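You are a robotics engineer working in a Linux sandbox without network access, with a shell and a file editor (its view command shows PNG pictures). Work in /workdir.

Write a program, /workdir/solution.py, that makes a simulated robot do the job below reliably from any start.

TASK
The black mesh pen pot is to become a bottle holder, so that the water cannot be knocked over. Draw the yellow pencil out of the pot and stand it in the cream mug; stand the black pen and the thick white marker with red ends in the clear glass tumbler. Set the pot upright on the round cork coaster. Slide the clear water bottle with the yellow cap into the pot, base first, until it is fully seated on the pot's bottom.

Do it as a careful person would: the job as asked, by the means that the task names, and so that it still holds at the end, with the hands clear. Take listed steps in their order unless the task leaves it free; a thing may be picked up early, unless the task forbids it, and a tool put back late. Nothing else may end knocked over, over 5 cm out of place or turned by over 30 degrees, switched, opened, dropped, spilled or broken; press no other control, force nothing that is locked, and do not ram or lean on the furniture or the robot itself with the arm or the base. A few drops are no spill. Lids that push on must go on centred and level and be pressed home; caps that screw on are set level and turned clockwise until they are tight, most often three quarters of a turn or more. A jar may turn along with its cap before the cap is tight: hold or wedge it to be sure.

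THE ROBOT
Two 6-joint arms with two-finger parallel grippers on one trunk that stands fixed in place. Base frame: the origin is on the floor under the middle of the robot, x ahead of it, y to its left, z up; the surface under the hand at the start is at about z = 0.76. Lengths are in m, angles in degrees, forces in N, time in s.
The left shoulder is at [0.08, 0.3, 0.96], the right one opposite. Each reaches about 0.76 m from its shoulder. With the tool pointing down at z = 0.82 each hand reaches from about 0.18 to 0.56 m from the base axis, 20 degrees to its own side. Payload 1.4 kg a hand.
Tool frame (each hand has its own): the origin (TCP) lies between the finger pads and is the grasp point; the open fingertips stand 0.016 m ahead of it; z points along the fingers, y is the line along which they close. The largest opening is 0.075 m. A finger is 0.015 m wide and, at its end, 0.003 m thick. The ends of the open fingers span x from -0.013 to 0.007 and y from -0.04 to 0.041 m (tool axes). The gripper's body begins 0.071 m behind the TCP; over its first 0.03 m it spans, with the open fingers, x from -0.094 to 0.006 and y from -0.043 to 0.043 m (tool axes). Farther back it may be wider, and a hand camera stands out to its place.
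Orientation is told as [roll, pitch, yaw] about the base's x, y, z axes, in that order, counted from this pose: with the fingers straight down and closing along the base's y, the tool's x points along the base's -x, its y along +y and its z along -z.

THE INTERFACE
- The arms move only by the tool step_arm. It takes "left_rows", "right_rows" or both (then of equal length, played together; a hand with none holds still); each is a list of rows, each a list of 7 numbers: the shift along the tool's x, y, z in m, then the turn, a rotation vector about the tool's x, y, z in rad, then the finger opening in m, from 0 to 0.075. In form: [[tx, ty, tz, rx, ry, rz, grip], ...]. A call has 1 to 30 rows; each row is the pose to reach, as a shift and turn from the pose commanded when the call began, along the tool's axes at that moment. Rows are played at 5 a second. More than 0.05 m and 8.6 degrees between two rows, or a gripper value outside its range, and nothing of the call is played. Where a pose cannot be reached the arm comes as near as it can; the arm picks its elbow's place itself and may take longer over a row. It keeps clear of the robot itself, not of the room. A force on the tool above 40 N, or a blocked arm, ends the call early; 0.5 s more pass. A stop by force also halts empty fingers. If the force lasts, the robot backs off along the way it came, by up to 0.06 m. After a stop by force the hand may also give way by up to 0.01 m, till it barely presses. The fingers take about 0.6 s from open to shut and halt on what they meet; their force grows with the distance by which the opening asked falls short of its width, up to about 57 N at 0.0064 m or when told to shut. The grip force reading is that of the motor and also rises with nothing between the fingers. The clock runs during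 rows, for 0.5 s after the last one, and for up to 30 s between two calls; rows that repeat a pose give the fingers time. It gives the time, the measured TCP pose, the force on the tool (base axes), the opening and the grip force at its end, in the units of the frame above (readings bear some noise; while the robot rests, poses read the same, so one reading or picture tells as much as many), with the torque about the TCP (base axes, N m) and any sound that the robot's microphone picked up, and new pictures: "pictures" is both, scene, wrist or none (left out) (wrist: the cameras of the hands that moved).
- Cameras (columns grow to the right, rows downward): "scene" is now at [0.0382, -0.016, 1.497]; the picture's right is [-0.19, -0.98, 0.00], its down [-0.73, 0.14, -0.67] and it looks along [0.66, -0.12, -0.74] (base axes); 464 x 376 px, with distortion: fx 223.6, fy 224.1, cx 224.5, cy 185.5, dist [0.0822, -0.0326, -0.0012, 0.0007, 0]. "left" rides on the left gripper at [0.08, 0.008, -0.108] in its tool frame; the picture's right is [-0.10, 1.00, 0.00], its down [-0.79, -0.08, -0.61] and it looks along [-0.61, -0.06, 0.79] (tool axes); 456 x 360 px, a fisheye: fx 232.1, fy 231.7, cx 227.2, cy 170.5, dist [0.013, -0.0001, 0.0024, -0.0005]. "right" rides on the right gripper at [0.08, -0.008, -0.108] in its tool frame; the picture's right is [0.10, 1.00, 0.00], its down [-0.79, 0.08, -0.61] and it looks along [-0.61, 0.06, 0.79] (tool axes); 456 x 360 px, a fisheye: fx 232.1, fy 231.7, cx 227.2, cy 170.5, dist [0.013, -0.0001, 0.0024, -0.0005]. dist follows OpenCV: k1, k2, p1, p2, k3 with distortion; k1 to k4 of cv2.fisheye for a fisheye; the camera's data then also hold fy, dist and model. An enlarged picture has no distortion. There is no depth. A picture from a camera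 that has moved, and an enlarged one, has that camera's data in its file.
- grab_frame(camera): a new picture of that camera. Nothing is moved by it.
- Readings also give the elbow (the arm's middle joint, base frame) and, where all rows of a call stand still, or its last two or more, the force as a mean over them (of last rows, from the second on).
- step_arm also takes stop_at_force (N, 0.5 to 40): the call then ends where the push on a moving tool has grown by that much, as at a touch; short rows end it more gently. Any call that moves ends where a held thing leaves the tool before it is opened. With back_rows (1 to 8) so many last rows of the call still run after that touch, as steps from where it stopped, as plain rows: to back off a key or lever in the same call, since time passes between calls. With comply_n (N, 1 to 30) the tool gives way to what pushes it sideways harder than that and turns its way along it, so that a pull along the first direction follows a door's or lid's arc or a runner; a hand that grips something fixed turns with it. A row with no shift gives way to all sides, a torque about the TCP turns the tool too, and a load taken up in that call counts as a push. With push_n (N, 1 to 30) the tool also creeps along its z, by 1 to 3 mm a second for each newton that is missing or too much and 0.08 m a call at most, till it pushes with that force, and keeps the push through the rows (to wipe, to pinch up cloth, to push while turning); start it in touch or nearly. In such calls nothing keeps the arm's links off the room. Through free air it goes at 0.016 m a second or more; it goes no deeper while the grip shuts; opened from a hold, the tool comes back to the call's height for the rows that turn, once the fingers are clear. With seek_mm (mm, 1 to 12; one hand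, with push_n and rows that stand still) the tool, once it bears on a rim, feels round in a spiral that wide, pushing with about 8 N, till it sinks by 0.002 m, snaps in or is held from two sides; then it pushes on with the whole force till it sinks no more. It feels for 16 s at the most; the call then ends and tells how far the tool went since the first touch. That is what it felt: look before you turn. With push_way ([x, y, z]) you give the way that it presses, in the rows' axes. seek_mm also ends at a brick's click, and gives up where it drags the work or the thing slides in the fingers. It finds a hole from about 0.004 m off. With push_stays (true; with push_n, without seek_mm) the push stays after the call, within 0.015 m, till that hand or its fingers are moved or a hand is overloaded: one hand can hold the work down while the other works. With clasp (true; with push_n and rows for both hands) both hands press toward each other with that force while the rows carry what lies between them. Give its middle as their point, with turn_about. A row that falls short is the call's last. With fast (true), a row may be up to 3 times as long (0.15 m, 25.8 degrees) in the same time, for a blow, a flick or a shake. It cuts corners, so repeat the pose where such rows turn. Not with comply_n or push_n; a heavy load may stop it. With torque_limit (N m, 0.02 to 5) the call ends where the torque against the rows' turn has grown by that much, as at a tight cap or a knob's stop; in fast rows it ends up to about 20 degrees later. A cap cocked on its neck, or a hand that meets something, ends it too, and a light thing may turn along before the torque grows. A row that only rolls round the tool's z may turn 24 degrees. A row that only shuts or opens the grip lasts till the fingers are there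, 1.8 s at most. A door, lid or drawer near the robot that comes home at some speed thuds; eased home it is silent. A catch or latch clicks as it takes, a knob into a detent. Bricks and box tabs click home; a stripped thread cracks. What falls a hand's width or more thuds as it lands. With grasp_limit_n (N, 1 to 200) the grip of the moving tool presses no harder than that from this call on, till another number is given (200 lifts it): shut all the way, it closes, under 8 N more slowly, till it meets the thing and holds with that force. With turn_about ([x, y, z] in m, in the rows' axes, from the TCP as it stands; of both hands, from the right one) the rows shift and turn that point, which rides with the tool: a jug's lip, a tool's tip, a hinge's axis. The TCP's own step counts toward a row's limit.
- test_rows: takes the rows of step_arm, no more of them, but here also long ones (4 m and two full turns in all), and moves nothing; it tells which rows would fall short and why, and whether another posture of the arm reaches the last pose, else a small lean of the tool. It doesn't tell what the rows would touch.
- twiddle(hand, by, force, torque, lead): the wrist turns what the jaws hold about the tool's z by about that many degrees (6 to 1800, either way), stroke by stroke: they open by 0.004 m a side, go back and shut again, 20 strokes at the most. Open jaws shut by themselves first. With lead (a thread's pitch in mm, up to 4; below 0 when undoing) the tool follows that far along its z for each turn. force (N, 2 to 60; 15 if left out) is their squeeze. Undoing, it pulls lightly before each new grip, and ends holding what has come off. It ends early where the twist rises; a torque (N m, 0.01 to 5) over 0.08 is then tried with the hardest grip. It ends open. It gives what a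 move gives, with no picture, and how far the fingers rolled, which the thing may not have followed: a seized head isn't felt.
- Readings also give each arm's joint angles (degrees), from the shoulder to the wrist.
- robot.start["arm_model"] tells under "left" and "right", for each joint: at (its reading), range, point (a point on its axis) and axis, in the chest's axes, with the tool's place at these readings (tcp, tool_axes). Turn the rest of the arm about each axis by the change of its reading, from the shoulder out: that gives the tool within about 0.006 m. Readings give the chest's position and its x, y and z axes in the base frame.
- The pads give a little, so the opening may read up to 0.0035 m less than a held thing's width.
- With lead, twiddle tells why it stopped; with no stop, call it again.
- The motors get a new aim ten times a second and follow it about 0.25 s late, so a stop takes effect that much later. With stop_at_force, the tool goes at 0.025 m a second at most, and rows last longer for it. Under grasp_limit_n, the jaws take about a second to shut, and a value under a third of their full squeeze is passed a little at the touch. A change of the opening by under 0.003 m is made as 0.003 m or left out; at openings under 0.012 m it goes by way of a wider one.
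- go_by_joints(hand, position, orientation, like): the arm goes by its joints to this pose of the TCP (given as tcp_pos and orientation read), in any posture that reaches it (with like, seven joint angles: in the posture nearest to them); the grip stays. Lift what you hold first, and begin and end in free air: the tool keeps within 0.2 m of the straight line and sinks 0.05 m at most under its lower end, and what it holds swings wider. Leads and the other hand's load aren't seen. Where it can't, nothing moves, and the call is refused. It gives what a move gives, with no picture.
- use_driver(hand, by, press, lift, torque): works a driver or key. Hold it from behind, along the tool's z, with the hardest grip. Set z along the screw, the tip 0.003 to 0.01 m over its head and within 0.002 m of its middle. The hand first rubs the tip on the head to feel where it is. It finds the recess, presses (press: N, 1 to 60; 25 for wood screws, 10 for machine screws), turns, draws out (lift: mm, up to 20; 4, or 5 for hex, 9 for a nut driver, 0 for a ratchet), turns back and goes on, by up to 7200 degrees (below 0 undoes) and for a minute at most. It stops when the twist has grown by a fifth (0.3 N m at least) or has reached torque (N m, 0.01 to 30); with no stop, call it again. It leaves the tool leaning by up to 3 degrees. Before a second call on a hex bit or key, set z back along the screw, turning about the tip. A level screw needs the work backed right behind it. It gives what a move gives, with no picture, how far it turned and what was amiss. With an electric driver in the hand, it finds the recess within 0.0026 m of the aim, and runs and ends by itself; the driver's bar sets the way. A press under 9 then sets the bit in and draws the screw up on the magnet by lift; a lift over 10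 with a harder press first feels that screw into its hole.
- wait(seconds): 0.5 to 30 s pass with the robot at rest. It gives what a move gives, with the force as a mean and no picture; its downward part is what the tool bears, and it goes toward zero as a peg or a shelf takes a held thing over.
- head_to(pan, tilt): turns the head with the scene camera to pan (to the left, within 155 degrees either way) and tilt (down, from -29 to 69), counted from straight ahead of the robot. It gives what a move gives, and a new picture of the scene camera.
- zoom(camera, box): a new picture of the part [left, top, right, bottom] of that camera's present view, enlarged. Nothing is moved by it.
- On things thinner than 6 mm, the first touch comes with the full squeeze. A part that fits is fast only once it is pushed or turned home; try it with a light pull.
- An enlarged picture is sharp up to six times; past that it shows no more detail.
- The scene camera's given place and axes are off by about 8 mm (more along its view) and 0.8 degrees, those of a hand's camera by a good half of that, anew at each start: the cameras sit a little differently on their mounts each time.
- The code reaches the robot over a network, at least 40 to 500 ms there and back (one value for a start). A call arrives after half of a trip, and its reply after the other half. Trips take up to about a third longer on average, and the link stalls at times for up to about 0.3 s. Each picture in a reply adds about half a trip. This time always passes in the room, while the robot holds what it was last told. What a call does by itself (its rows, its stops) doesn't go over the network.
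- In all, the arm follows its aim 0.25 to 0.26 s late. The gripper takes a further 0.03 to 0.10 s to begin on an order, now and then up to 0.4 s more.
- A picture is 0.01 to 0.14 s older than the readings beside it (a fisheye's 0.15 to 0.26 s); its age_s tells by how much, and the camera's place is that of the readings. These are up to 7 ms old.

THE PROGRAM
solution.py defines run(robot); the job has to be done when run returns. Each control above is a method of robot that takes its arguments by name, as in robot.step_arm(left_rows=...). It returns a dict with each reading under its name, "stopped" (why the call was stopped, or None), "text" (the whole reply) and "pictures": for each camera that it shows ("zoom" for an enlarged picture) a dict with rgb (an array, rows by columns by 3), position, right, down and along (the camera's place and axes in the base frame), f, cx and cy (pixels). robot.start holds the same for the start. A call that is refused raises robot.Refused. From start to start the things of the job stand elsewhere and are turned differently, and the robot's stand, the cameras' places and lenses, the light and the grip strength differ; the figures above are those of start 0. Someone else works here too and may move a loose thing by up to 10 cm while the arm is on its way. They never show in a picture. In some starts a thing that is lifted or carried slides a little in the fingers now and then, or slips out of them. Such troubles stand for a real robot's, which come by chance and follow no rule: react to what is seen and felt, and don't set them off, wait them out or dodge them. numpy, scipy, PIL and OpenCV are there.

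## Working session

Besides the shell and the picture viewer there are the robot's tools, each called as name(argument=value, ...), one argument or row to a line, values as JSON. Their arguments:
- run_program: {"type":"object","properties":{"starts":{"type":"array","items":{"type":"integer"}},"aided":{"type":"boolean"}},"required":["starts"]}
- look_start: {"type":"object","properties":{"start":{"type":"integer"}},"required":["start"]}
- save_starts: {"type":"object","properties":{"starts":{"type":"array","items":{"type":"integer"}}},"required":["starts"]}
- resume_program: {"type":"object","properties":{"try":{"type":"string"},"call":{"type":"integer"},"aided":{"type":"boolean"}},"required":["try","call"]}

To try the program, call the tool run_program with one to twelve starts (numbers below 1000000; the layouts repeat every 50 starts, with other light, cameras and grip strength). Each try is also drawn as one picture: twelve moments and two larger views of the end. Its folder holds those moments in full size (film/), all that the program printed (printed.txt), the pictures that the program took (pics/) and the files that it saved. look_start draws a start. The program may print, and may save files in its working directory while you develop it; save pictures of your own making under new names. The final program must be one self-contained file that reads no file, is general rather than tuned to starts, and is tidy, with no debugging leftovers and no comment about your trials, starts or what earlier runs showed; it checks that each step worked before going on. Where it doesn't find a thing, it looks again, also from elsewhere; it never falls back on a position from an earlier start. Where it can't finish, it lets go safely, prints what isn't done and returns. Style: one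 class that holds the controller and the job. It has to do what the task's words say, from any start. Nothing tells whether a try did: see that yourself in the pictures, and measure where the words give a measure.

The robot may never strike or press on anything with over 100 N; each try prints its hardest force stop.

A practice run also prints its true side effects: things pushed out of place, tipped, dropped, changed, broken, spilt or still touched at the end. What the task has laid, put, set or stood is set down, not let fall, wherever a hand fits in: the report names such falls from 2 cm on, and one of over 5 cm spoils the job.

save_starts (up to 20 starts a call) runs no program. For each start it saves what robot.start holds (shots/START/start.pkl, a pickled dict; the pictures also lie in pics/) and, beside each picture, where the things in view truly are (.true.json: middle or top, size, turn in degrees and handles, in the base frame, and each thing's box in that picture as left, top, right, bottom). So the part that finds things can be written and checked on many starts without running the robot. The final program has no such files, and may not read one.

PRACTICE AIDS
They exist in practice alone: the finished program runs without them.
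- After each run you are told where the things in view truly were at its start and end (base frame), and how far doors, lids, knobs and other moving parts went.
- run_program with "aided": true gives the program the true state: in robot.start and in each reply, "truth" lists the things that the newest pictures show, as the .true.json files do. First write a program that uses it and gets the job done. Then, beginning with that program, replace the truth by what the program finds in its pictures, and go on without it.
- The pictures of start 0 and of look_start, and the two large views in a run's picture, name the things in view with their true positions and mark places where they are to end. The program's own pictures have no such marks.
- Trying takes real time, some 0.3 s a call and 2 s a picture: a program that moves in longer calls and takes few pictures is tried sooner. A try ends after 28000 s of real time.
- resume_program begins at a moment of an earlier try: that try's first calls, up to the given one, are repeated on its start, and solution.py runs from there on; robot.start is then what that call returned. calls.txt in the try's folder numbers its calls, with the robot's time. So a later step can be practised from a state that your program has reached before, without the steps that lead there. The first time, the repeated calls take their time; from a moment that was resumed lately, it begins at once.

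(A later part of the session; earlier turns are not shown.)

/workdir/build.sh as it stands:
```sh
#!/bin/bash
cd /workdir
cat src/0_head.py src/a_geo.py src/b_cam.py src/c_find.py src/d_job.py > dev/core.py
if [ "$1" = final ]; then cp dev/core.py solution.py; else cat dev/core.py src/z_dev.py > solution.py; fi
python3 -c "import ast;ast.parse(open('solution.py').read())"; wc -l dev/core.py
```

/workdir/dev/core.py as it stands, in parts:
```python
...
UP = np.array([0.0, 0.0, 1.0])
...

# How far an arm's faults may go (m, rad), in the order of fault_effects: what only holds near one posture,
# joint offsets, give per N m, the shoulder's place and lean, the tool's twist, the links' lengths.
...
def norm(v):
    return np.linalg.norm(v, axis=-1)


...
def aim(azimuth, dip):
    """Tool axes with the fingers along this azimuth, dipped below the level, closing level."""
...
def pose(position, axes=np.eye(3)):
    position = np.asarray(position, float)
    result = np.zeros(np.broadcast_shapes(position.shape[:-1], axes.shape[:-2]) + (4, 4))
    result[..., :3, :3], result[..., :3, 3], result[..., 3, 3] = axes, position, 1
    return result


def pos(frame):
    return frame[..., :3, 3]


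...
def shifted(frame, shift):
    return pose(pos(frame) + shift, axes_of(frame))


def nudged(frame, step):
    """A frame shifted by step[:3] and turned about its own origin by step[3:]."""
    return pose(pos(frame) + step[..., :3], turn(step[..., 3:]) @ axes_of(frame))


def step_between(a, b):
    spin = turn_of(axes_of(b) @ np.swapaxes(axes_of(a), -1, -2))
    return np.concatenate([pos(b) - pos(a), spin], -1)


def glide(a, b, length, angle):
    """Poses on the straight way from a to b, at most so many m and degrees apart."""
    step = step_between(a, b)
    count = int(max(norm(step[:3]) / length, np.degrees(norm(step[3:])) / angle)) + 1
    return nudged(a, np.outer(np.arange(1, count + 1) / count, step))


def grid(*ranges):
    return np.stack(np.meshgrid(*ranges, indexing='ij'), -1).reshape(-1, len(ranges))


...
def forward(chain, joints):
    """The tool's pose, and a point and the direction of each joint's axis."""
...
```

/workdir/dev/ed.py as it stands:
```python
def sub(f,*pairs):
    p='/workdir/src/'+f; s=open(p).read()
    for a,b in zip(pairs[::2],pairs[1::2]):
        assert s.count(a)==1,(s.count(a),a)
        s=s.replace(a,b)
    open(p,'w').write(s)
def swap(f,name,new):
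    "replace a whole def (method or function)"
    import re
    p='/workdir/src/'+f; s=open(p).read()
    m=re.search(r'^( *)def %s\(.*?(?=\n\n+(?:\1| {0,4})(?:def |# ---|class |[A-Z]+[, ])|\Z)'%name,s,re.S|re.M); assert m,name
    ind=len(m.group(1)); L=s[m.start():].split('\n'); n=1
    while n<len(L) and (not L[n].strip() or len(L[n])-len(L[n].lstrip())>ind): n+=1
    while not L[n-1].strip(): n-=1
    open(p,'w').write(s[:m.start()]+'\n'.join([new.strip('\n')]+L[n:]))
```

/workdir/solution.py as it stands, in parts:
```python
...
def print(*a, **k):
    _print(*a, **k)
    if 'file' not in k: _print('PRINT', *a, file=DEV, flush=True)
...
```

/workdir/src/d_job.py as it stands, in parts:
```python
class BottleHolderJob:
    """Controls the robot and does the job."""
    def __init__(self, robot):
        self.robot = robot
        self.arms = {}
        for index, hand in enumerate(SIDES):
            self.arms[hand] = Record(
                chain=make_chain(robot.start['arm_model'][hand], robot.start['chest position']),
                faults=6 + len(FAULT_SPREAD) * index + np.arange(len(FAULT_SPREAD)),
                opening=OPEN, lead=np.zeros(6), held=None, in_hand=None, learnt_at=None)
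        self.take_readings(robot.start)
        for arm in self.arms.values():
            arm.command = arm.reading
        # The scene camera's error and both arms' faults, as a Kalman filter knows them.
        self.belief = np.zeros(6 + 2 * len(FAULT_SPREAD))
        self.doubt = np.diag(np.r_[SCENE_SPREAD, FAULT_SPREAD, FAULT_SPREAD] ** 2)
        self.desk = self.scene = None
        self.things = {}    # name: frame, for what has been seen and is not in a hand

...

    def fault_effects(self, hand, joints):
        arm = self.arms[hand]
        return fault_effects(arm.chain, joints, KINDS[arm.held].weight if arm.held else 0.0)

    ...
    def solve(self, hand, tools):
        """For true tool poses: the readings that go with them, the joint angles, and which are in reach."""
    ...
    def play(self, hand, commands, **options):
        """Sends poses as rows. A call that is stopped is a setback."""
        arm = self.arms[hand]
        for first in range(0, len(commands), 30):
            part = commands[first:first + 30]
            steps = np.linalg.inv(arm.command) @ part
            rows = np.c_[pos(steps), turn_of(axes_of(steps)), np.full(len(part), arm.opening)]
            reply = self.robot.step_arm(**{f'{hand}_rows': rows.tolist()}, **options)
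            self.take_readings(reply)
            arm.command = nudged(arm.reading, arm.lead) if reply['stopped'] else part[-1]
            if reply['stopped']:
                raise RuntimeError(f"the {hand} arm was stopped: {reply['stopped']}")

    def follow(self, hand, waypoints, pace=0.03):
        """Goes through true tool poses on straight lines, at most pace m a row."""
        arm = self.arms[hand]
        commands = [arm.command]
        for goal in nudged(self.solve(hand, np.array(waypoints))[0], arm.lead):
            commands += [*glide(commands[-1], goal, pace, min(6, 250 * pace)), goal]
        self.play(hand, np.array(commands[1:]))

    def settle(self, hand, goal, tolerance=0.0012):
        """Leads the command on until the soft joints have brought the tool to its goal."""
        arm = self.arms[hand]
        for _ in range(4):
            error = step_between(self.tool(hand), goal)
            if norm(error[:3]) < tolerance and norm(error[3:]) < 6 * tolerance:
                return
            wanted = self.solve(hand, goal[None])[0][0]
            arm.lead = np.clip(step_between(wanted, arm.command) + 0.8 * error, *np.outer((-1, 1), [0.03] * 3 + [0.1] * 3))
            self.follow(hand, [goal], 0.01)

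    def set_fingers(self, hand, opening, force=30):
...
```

```bash
cd /workdir; python3 - <<'E'
import sys; sys.path.insert(0,'dev')
from ed import *
sub('0_head.py',"# How far an arm's faults","""# How far each joint trails its aim (rad): per N m of load, and by friction.
GIVE = 1 / np.array([80, 80, 80, 10, 10, 10])
DRAG = np.radians([0.15, 0.45, 0.3, 0.2, 0.17, 0.15])

# How far an arm's faults""")
sub('a_geo.py','''def grid(*ranges):''','''def ease(a, b, pace):
    """Like glide, with a soft start and end."""
    count = int(1.3 * len(glide(a, b, pace, min(6, 250 * pace)))) + 1
    share = np.arange(1, count + 1) / count
    return nudged(a, np.outer(share - 0.1 * np.sin(2 * np.pi * share), step_between(a, b)))


def grid(*ranges):''','''def fault_effects(''','''def trailing(chain, joints, load, drag):
    """The step by which the command has to lead the tool, for a load (N) and the joints' ways (-1 to 1)."""
    tool, points, axes = forward(chain, joints)
    torque = load * (axes * np.cross(pos(tool)[..., None, :] - points, UP)).sum(-1)
    return step_between(tool, forward(chain, joints + GIVE * torque + DRAG * drag)[0])


def fault_effects(''')
swap('d_job.py','follow','''
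    def follow(self, hand, waypoints, pace=0.03):
        """Goes through true tool poses on straight lines, about pace m a row."""
        arm, stops = self.arms[hand], [self.tool(hand), *waypoints]
        tools = np.concatenate([stops[0][None]] + [ease(a, b, pace) for a, b in zip(stops, stops[1:])])
        readings, joints, _ = self.solve(hand, tools)
        drag = [arm.drag]
        for step in np.diff(joints, axis=0):
            drag.append(np.clip(drag[-1] + step / 0.002, -1, 1))
        arm.drag, commands = drag[-1], [arm.command]
        for goal in nudged(readings, arm.lead + trailing(arm.chain, joints, arm.load, np.array(drag)))[1:]:
            commands += [*glide(commands[-1], goal, max(1.5 * pace, 0.008), 8)]
        self.play(hand, np.array(commands[1:] + commands[-1:]))
''')
swap('d_job.py','settle','''
    def settle(self, hand, goal, tolerance=0.0012):
        """Leads the command on until the soft joints have brought the tool to its goal."""
        arm, most = self.arms[hand], np.array([0.025] * 3 + [0.08] * 3)
        for _ in range(4):
            error = step_between(self.tool(hand), goal)
            if norm(error * [1, 1, 0.5, 0.15, 0.15, 0.15]) < tolerance:
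                return
            arm.lead = np.clip(arm.lead + 0.7 * error, -most, most)
            self.follow(hand, [goal], 0.01)
''')
sub('d_job.py',"lead=np.zeros(6), held","lead=np.zeros(6), drag=np.zeros(6), load=0.0, held",
"KINDS[arm.held].weight if arm.held else 0.0)","arm.load)",
"nudged(arm.reading, arm.lead) if reply['stopped']","arm.reading if reply['stopped']")
E
./build.sh; cat dev/core.py - > solution.py <<'E'

np.set_printoptions(precision=1, suppress=True, linewidth=220)
def run(robot):
    global DRAG
    job = BottleHolderJob(robot); D0 = DRAG.copy(); h = 'left'; arm = job.arms[h]; out = open('dev.txt', 'w')
    n = [0]; g = job.play
    def play(*a, **k): n[0] += 1; g(*a, **k)
    job.play = play
    job.follow(h, [pose([0.42, 0.3, 1.05], aim(0, 75))])
    for p, dip in (((0.45, 0.3, 1.06), 45), ((0.66, 0.36, 1.06), 25)):
        for f in (0, 0.6, 1.0):
            DRAG = D0 * f; arm.lead = np.zeros(6); T = pose(p, aim(0, dip)); line = []
            for d in ((0, 0, 0), (0, 0, -0.03), (0.015, 0, -0.01), (0, 0.005, 0), (-0.004, 0, 0), (0, 0, 0.03), (0, 0, -0.02)):
                T = shifted(T, np.array(d)); job.follow(h, [T], 0.008 if any(d) else 0.03); e = step_between(T, job.tool(h)); n[0] = 0
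                job.settle(h, T); e2 = step_between(T, job.tool(h))
                print(dip, f, d, e[:3] * 1000, np.degrees(e[3:]), n[0], e2[:3] * 1000, file=out, flush=True)
E
```

```text
1233 dev/core.py
```

run_program(
  starts=[0,2],
  aided=true,
)

```text
start 0: the program ran to its end; ended at 206 s after 115 calls; force stops 0; side effects: none; picture: runs/012_start0/film.png
truly, at the start (base frame, m): pencil middle [0.432, 0.029, 0.849], turned 48.0 degrees; mug middle [0.497, 0.199, 0.807], turned 33.0 degrees; marker pen middle [0.469, 0.047, 0.831], turned -86.0 degrees; tumbler middle [0.637, 0.178, 0.806], turned -93.0 degrees; pen middle [0.461, 0.026, 0.835], turned 103.0 degrees; pen pot middle [0.453, 0.053, 0.809], turned 168.0 degrees; coaster middle [0.642, -0.032, 0.763], turned 167.0 degrees; water bottle middle [0.524, -0.266, 0.866], turned 167.0 degrees; lid middle [0.524, -0.266, 0.97], turned 167.0 degrees; backtick key middle [0.49, -0.571, 0.792], slid to -0.0 (shut 0.0, open 0.004); escape key middle [0.514, -0.566, 0.795], slid to -0.0 (shut 0.0, open 0.004); tab key middle [0.473, -0.58, 0.79], slid to -0.0 (shut 0.0, open 0.004); control key middle [0.417, -0.589, 0.785], slid to -0.0 (shut 0.0, open 0.004); caps lock key middle [0.455, -0.586, 0.788], slid to -0.0 (shut 0.0, open 0.004); shift key middle [0.437, -0.595, 0.787], slid to -0.0 (shut 0.0, open 0.004); one key middle [0.494, -0.59, 0.792], slid to -0.0 (shut 0.0, open 0.004)
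truly, at the end (base frame, m): pencil middle [0.432, 0.029, 0.849], turned 48.0 degrees; mug middle [0.497, 0.199, 0.807], turned 33.0 degrees; marker pen middle [0.469, 0.047, 0.831], turned -86.0 degrees; tumbler middle [0.637, 0.178, 0.806], turned -93.0 degrees; pen middle [0.461, 0.026, 0.835], turned 103.0 degrees; pen pot middle [0.453, 0.053, 0.809], turned 168.0 degrees; coaster middle [0.642, -0.032, 0.763], turned 167.0 degrees; water bottle middle [0.524, -0.266, 0.866], turned 167.0 degrees; lid middle [0.524, -0.266, 0.97], turned 167.0 degrees; pen middle [0.79, 0.395, 0.765], turned -6.0 degrees; backtick key middle [0.49, -0.571, 0.792], slid to -0.0 (shut 0.0, open 0.004); escape key middle [0.514, -0.566, 0.795], slid to -0.0 (shut 0.0, open 0.004); tab key middle [0.473, -0.58, 0.79], slid to -0.0 (shut 0.0, open 0.004); notebook middle [0.81, 0.28, 0.766], turned -84.0 degrees; control key middle [0.417, -0.589, 0.785], slid to -0.0 (shut 0.0, open 0.004); caps lock key middle [0.455, -0.586, 0.788], slid to -0.0 (shut 0.0, open 0.004)
truly, parts that move: backtick key slides from 0 (shut) to 4 (open) mm: -0 at the start, -0 to -0 on the way, -0 at the end; escape key slides from 0 (shut) to 4 (open) mm: -0 at the start, -0 to -0 on the way, -0 at the end; tab key slides from 0 (shut) to 4 (open) mm: -0 at the start, -0 to -0 on the way, -0 at the end; control key slides from 0 (shut) to 4 (open) mm: -0 at the start, -0 to -0 on the way, -0 at the end; caps lock key slides from 0 (shut) to 4 (open) mm: -0 at the start, -0 to -0 on the way, -0 at the end; shift key slides from 0 (shut) to 4 (open) mm: -0 at the start, -0 to -0 on the way, -0 at the end; one key slides from 0 (shut) to 4 (open) mm: -0 at the start, -0 to -0 on the way, -0 at the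 end

start 2: the program ran to its end; ended at 157 s after 109 calls; force stops 0; side effects: none; picture: runs/012_start2/film.png
truly, at the start (base frame, m): pencil middle [0.495, 0.101, 0.849], turned -34.0 degrees; mug middle [0.656, 0.307, 0.807], turned 62.0 degrees; marker pen middle [0.518, 0.067, 0.831], turned -168.0 degrees; tumbler middle [0.686, 0.099, 0.806], turned 23.0 degrees; pen middle [0.495, 0.072, 0.835], turned 21.0 degrees; pen pot middle [0.521, 0.083, 0.809], turned 86.0 degrees; coaster middle [0.617, -0.129, 0.763], turned 51.0 degrees; water bottle middle [0.484, -0.292, 0.866], turned -125.0 degrees; lid middle [0.484, -0.292, 0.97], turned -126.0 degrees; control key middle [0.467, -0.589, 0.785], slid to -0.0 (shut 0.0, open 0.004); shift key middle [0.487, -0.595, 0.787], slid to -0.0 (shut 0.0, open 0.004); caps lock key middle [0.505, -0.586, 0.788], slid to -0.0 (shut 0.0, open 0.004); tab key middle [0.523, -0.58, 0.79], slid to -0.0 (shut 0.0, open 0.004); meta key middle [0.472, -0.612, 0.785], slid to -0.0 (shut 0.0, open 0.004); backtick key middle [0.54, -0.571, 0.792], slid to -0.0 (shut 0.0, open 0.004); escape key middle [0.564, -0.566, 0.795], slid to -0.0 (shut 0.0, open 0.004)
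truly, at the end (base frame, m): pencil middle [0.495, 0.101, 0.849], turned -34.0 degrees; mug middle [0.656, 0.307, 0.807], turned 62.0 degrees; marker pen middle [0.518, 0.067, 0.831], turned -168.0 degrees; tumbler middle [0.686, 0.099, 0.806], turned 23.0 degrees; pen middle [0.495, 0.072, 0.835], turned 21.0 degrees; pen pot middle [0.521, 0.083, 0.809], turned 86.0 degrees; coaster middle [0.617, -0.129, 0.763], turned 51.0 degrees; water bottle middle [0.484, -0.292, 0.866], turned -125.0 degrees; lid middle [0.484, -0.292, 0.97], turned -126.0 degrees; pen middle [0.84, 0.395, 0.765], turned -6.0 degrees; notebook middle [0.86, 0.28, 0.766], turned -84.0 degrees; control key middle [0.467, -0.589, 0.785], slid to -0.0 (shut 0.0, open 0.004); shift key middle [0.487, -0.595, 0.787], slid to -0.0 (shut 0.0, open 0.004); caps lock key middle [0.505, -0.586, 0.788], slid to -0.0 (shut 0.0, open 0.004); tab key middle [0.523, -0.58, 0.79], slid to -0.0 (shut 0.0, open 0.004); meta key middle [0.472, -0.612, 0.785], slid to -0.0 (shut 0.0, open 0.004)
truly, parts that move: control key slides from 0 (shut) to 4 (open) mm: -0 at the start, -0 to -0 on the way, -0 at the end; shift key slides from 0 (shut) to 4 (open) mm: -0 at the start, -0 to -0 on the way, -0 at the end; caps lock key slides from 0 (shut) to 4 (open) mm: -0 at the start, -0 to -0 on the way, -0 at the end; tab key slides from 0 (shut) to 4 (open) mm: -0 at the start, -0 to -0 on the way, -0 at the end; meta key slides from 0 (shut) to 4 (open) mm: -0 at the start, -0 to -0 on the way, -0 at the end; backtick key slides from 0 (shut) to 4 (open) mm: -0 at the start, -0 to -0 on the way, -0 at the end; escape key slides from 0 (shut) to 4 (open) mm: -0 at the start, -0 to -0 on the way, -0 at the end
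```

```bash
cd /workdir; paste <(sed -E 's/\([^)]*\)//; s/\] \[[^]]*\] ([0-9])/] \1/; s/ +/ /g' runs/012_start0/dev.txt) <(sed -E 's/^.*\)//; s/\] \[[^]]*\] ([0-9])/] \1/; s/ +/ /g' runs/012_start2/dev.txt)
```

```text
45 0 [ 0.1 -0.3 -1.5] 1 [ 0.2 -0.1 -1. ]	 [-0.2 -0.8 -1.6] 2 [ 0.6 -0.4 -0.8]
45 0 [0.6 0.6 0.5] 0 [0.6 0.6 0.5]	 [ 0.6 -0.2 0.6] 0 [ 0.6 -0.2 0.6]
45 0 [-3.3 0.4 1.5] 2 [-0.6 0.1 -1.5]	 [-3.8 0.1 1.1] 4 [2.3 0.3 1. ]
45 0 [-0.4 -0.7 -1.5] 1 [ 0.5 -0.1 -0.2]	 [ 2.1 -0.2 1.3] 4 [ 1. 0.2 -0.5]
45 0 [4.3 0.2 0.1] 3 [ 0. 0. -0.2]	 [ 0.7 0.4 -1.8] 2 [-0.5 0. 0.1]
45 0 [-2.5 0. -4.6] 4 [-0.7 0.1 2.2]	 [-2.7 0.2 -2.3] 3 [-0.5 -0.6 0.5]
45 0 [0.7 0.1 3.4] 2 [-0.4 0.1 -1.3]	 [-0.1 -0.4 2.1] 0 [-0.1 -0.4 2.1]
45 0.6 [ 0.1 0.7 -3.6] 1 [-0.3 0.1 -1.4]	 [ 0.6 0.9 -3.4] 2 [-0.2 -0.3 -0.3]
45 0.6 [-0.3 -0.8 2.2] 1 [-0.2 0.1 -0.1]	 [-0.8 -0.7 2.8] 2 [-0.3 -0.5 -0.9]
45 0.6 [-3.1 0.3 -1.5] 1 [-0.9 0.2 -0.6]	 [-3.1 -0.2 -1. ] 1 [-0.5 0.1 0. ]
45 0.6 [ 0.3 -0.1 0. ] 0 [ 0.3 -0.1 0. ]	 [-0.2 -0.8 0.3] 0 [-0.2 -0.8 0.3]
45 0.6 [ 4. -0.1 0.4] 2 [-1.1 0. -0.2]	 [ 3.4 -0.8 0.6] 1 [0.3 0. 0.1]
45 0.6 [-1.4 -0.6 -1. ] 1 [0. 0.1 0.7]	 [ 0.1 0.1 -0.4] 1 [0.1 0.1 1.2]
45 0.6 [-0.2 -0.5 3.2] 2 [ 0.2 0.1 -1.5]	 [-0.6 0. 1.6] 1 [0.1 0.1 2.1]
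45 1.0 [-0.3 0.5 -1.9] 1 [ 0. -0.4 0. ]	 [-0.2 0.3 -1.9] 0 [-0.2 0.3 -1.9]
45 1.0 [-0.7 0.1 1.6] 0 [-0.7 0.1 1.6]	 [-0.8 0. -0.4] 0 [-0.8 0. -0.4]
45 1.0 [-3. 0. -1.9] 2 [-0.2 0.7 -0.1]	 [-2. 0.3 -2.5] 3 [0.7 0.4 0.4]
45 1.0 [1.6 0.6 1.6] 2 [ 0.4 -0.5 0.3]	 [ 0.7 -1.1 0.3] 1 [-0.7 0.6 -0.2]
45 1.0 [2.1 0.3 0.9] 1 [-0.1 0.2 0.5]	 [-0.1 0.6 0.2] 0 [-0.1 0.6 0.2]
45 1.0 [-0.2 -0.1 -1. ] 0 [-0.2 -0.1 -1. ]	 [-0.2 0.1 -0.2] 0 [-0.2 0.1 -0.2]
45 1.0 [-0.9 0. 0.5] 3 [ 0.3 -0.2 -1.1]	 [-0.9 0. -0.7] 1 [-0.5 0.2 -0.2]
25 0 [-3.8 -1.8 1.7] 1 [-0.2 -0.3 0.5]	 [-2.7 -1.7 2.1] 1 [-0.1 -0.3 1.1]
25 0 [ 1.8 -0.1 6.5] 3 [ 0.1 0. -0.1]	 [2.2 0.1 6.6] 4 [ 0.3 0.4 -2.9]
25 0 [-0.7 1.1 1.2] 4 [1. 0.3 1.4]	 [-2.6 -0.5 2.7] 4 [0.2 0.3 0.9]
25 0 [ 0.7 -2.5 1.2] 1 [ 0.6 -0.6 0.7]	 [ 0.2 -1.8 0.6] 2 [ 0.1 -0.7 0.5]
25 0 [ 2.1 -0.8 -6.6] 3 [-0.6 0. 1.3]	 [ 2. -0.5 -5.9] 3 [ 0.1 0.4 -1. ]
25 0 [ 0. 0.6 -0.3] 0 [ 0. 0.6 -0.3]	 [-0.5 0.4 -3.7] 1 [0.2 0.3 1.2]
25 0 [-0.3 0.6 3.4] 3 [-0.9 0.2 0.9]	 [0.1 0.2 2.2] 1 [-0.9 -0.3 0.3]
25 0.6 [ 1. 1.3 -7.1] 4 [-0.9 0.6 -0.9]	 [ 0.8 1.1 -7.8] 2 [0.3 0.5 1. ]
25 0.6 [-0.4 -0.3 2.9] 1 [-0.8 -0.4 1.4]	 [-0.6 -0.5 -1.8] 1 [ 0. -0.4 -0.7]
25 0.6 [-3.6 -0.5 4.2] 2 [ 0.5 -0.1 -1.1]	 [-2.3 0.2 8.9] 3 [ 0.4 -0.3 -0.6]
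25 0.6 [ 1.3 -1.3 0.1] 3 [ 0.6 -0.1 -0.4]	 [ 1.3 -2.3 0.3] 2 [0.6 0.6 1.1]
25 0.6 [ 1. -0.4 -6.8] 2 [-0.5 0.4 -0.3]	 [ 0.8 -0.6 -8.4] 2 [-0.7 0.3 -0.3]
25 0.6 [-0.8 0. -1.1] 0 [-0.8 0. -1.1]	 [-0.2 0.4 -1.7] 0 [-0.2 0.4 -1.7]
25 0.6 [-0.5 0.4 2.1] 4 [-0.6 -0.3 1.5]	 [-0.1 0.5 2.2] 1 [-0.3 -0.3 -1.1]
25 1.0 [ 0.6 0.6 -4.9] 3 [-0.4 0.1 1.2]	 [ 0.9 0.8 -5.8] 2 [ 0.2 -0.3 -0.2]
25 1.0 [-0.5 -0.6 1.9] 2 [-0.4 -0.1 0.1]	 [-1. -0.6 -3.1] 1 [-0.6 0. -1.8]
25 1.0 [-2.4 0. 5. ] 1 [-0.8 0.1 0.6]	 [-2. -0.1 4.1] 2 [ 0.5 -0.5 0.4]
25 1.0 [-0.6 -0.6 1.5] 1 [ 0.6 -0.3 0.6]	 [ 0.3 -2.3 -1. ] 1 [0.3 0.6 0.2]
25 1.0 [ 3.2 0. -3.3] 1 [ 0.4 -0.3 -0.7]	 [ 1.8 0.9 -5.9] 2 [-0.4 -0.4 -1.3]
25 1.0 [1. 0.5 0. ] 1 [0.9 0.5 0.2]	 [-0.2 -0.5 -1.6] 1 [-0.3 -0.1 1. ]
25 1.0 [-0.7 0.8 -1.7] 2 [0.3 0.1 1.1]	 [-0.3 0.4 2.2] 2 [ 0.2 0.6 -1.6]
```

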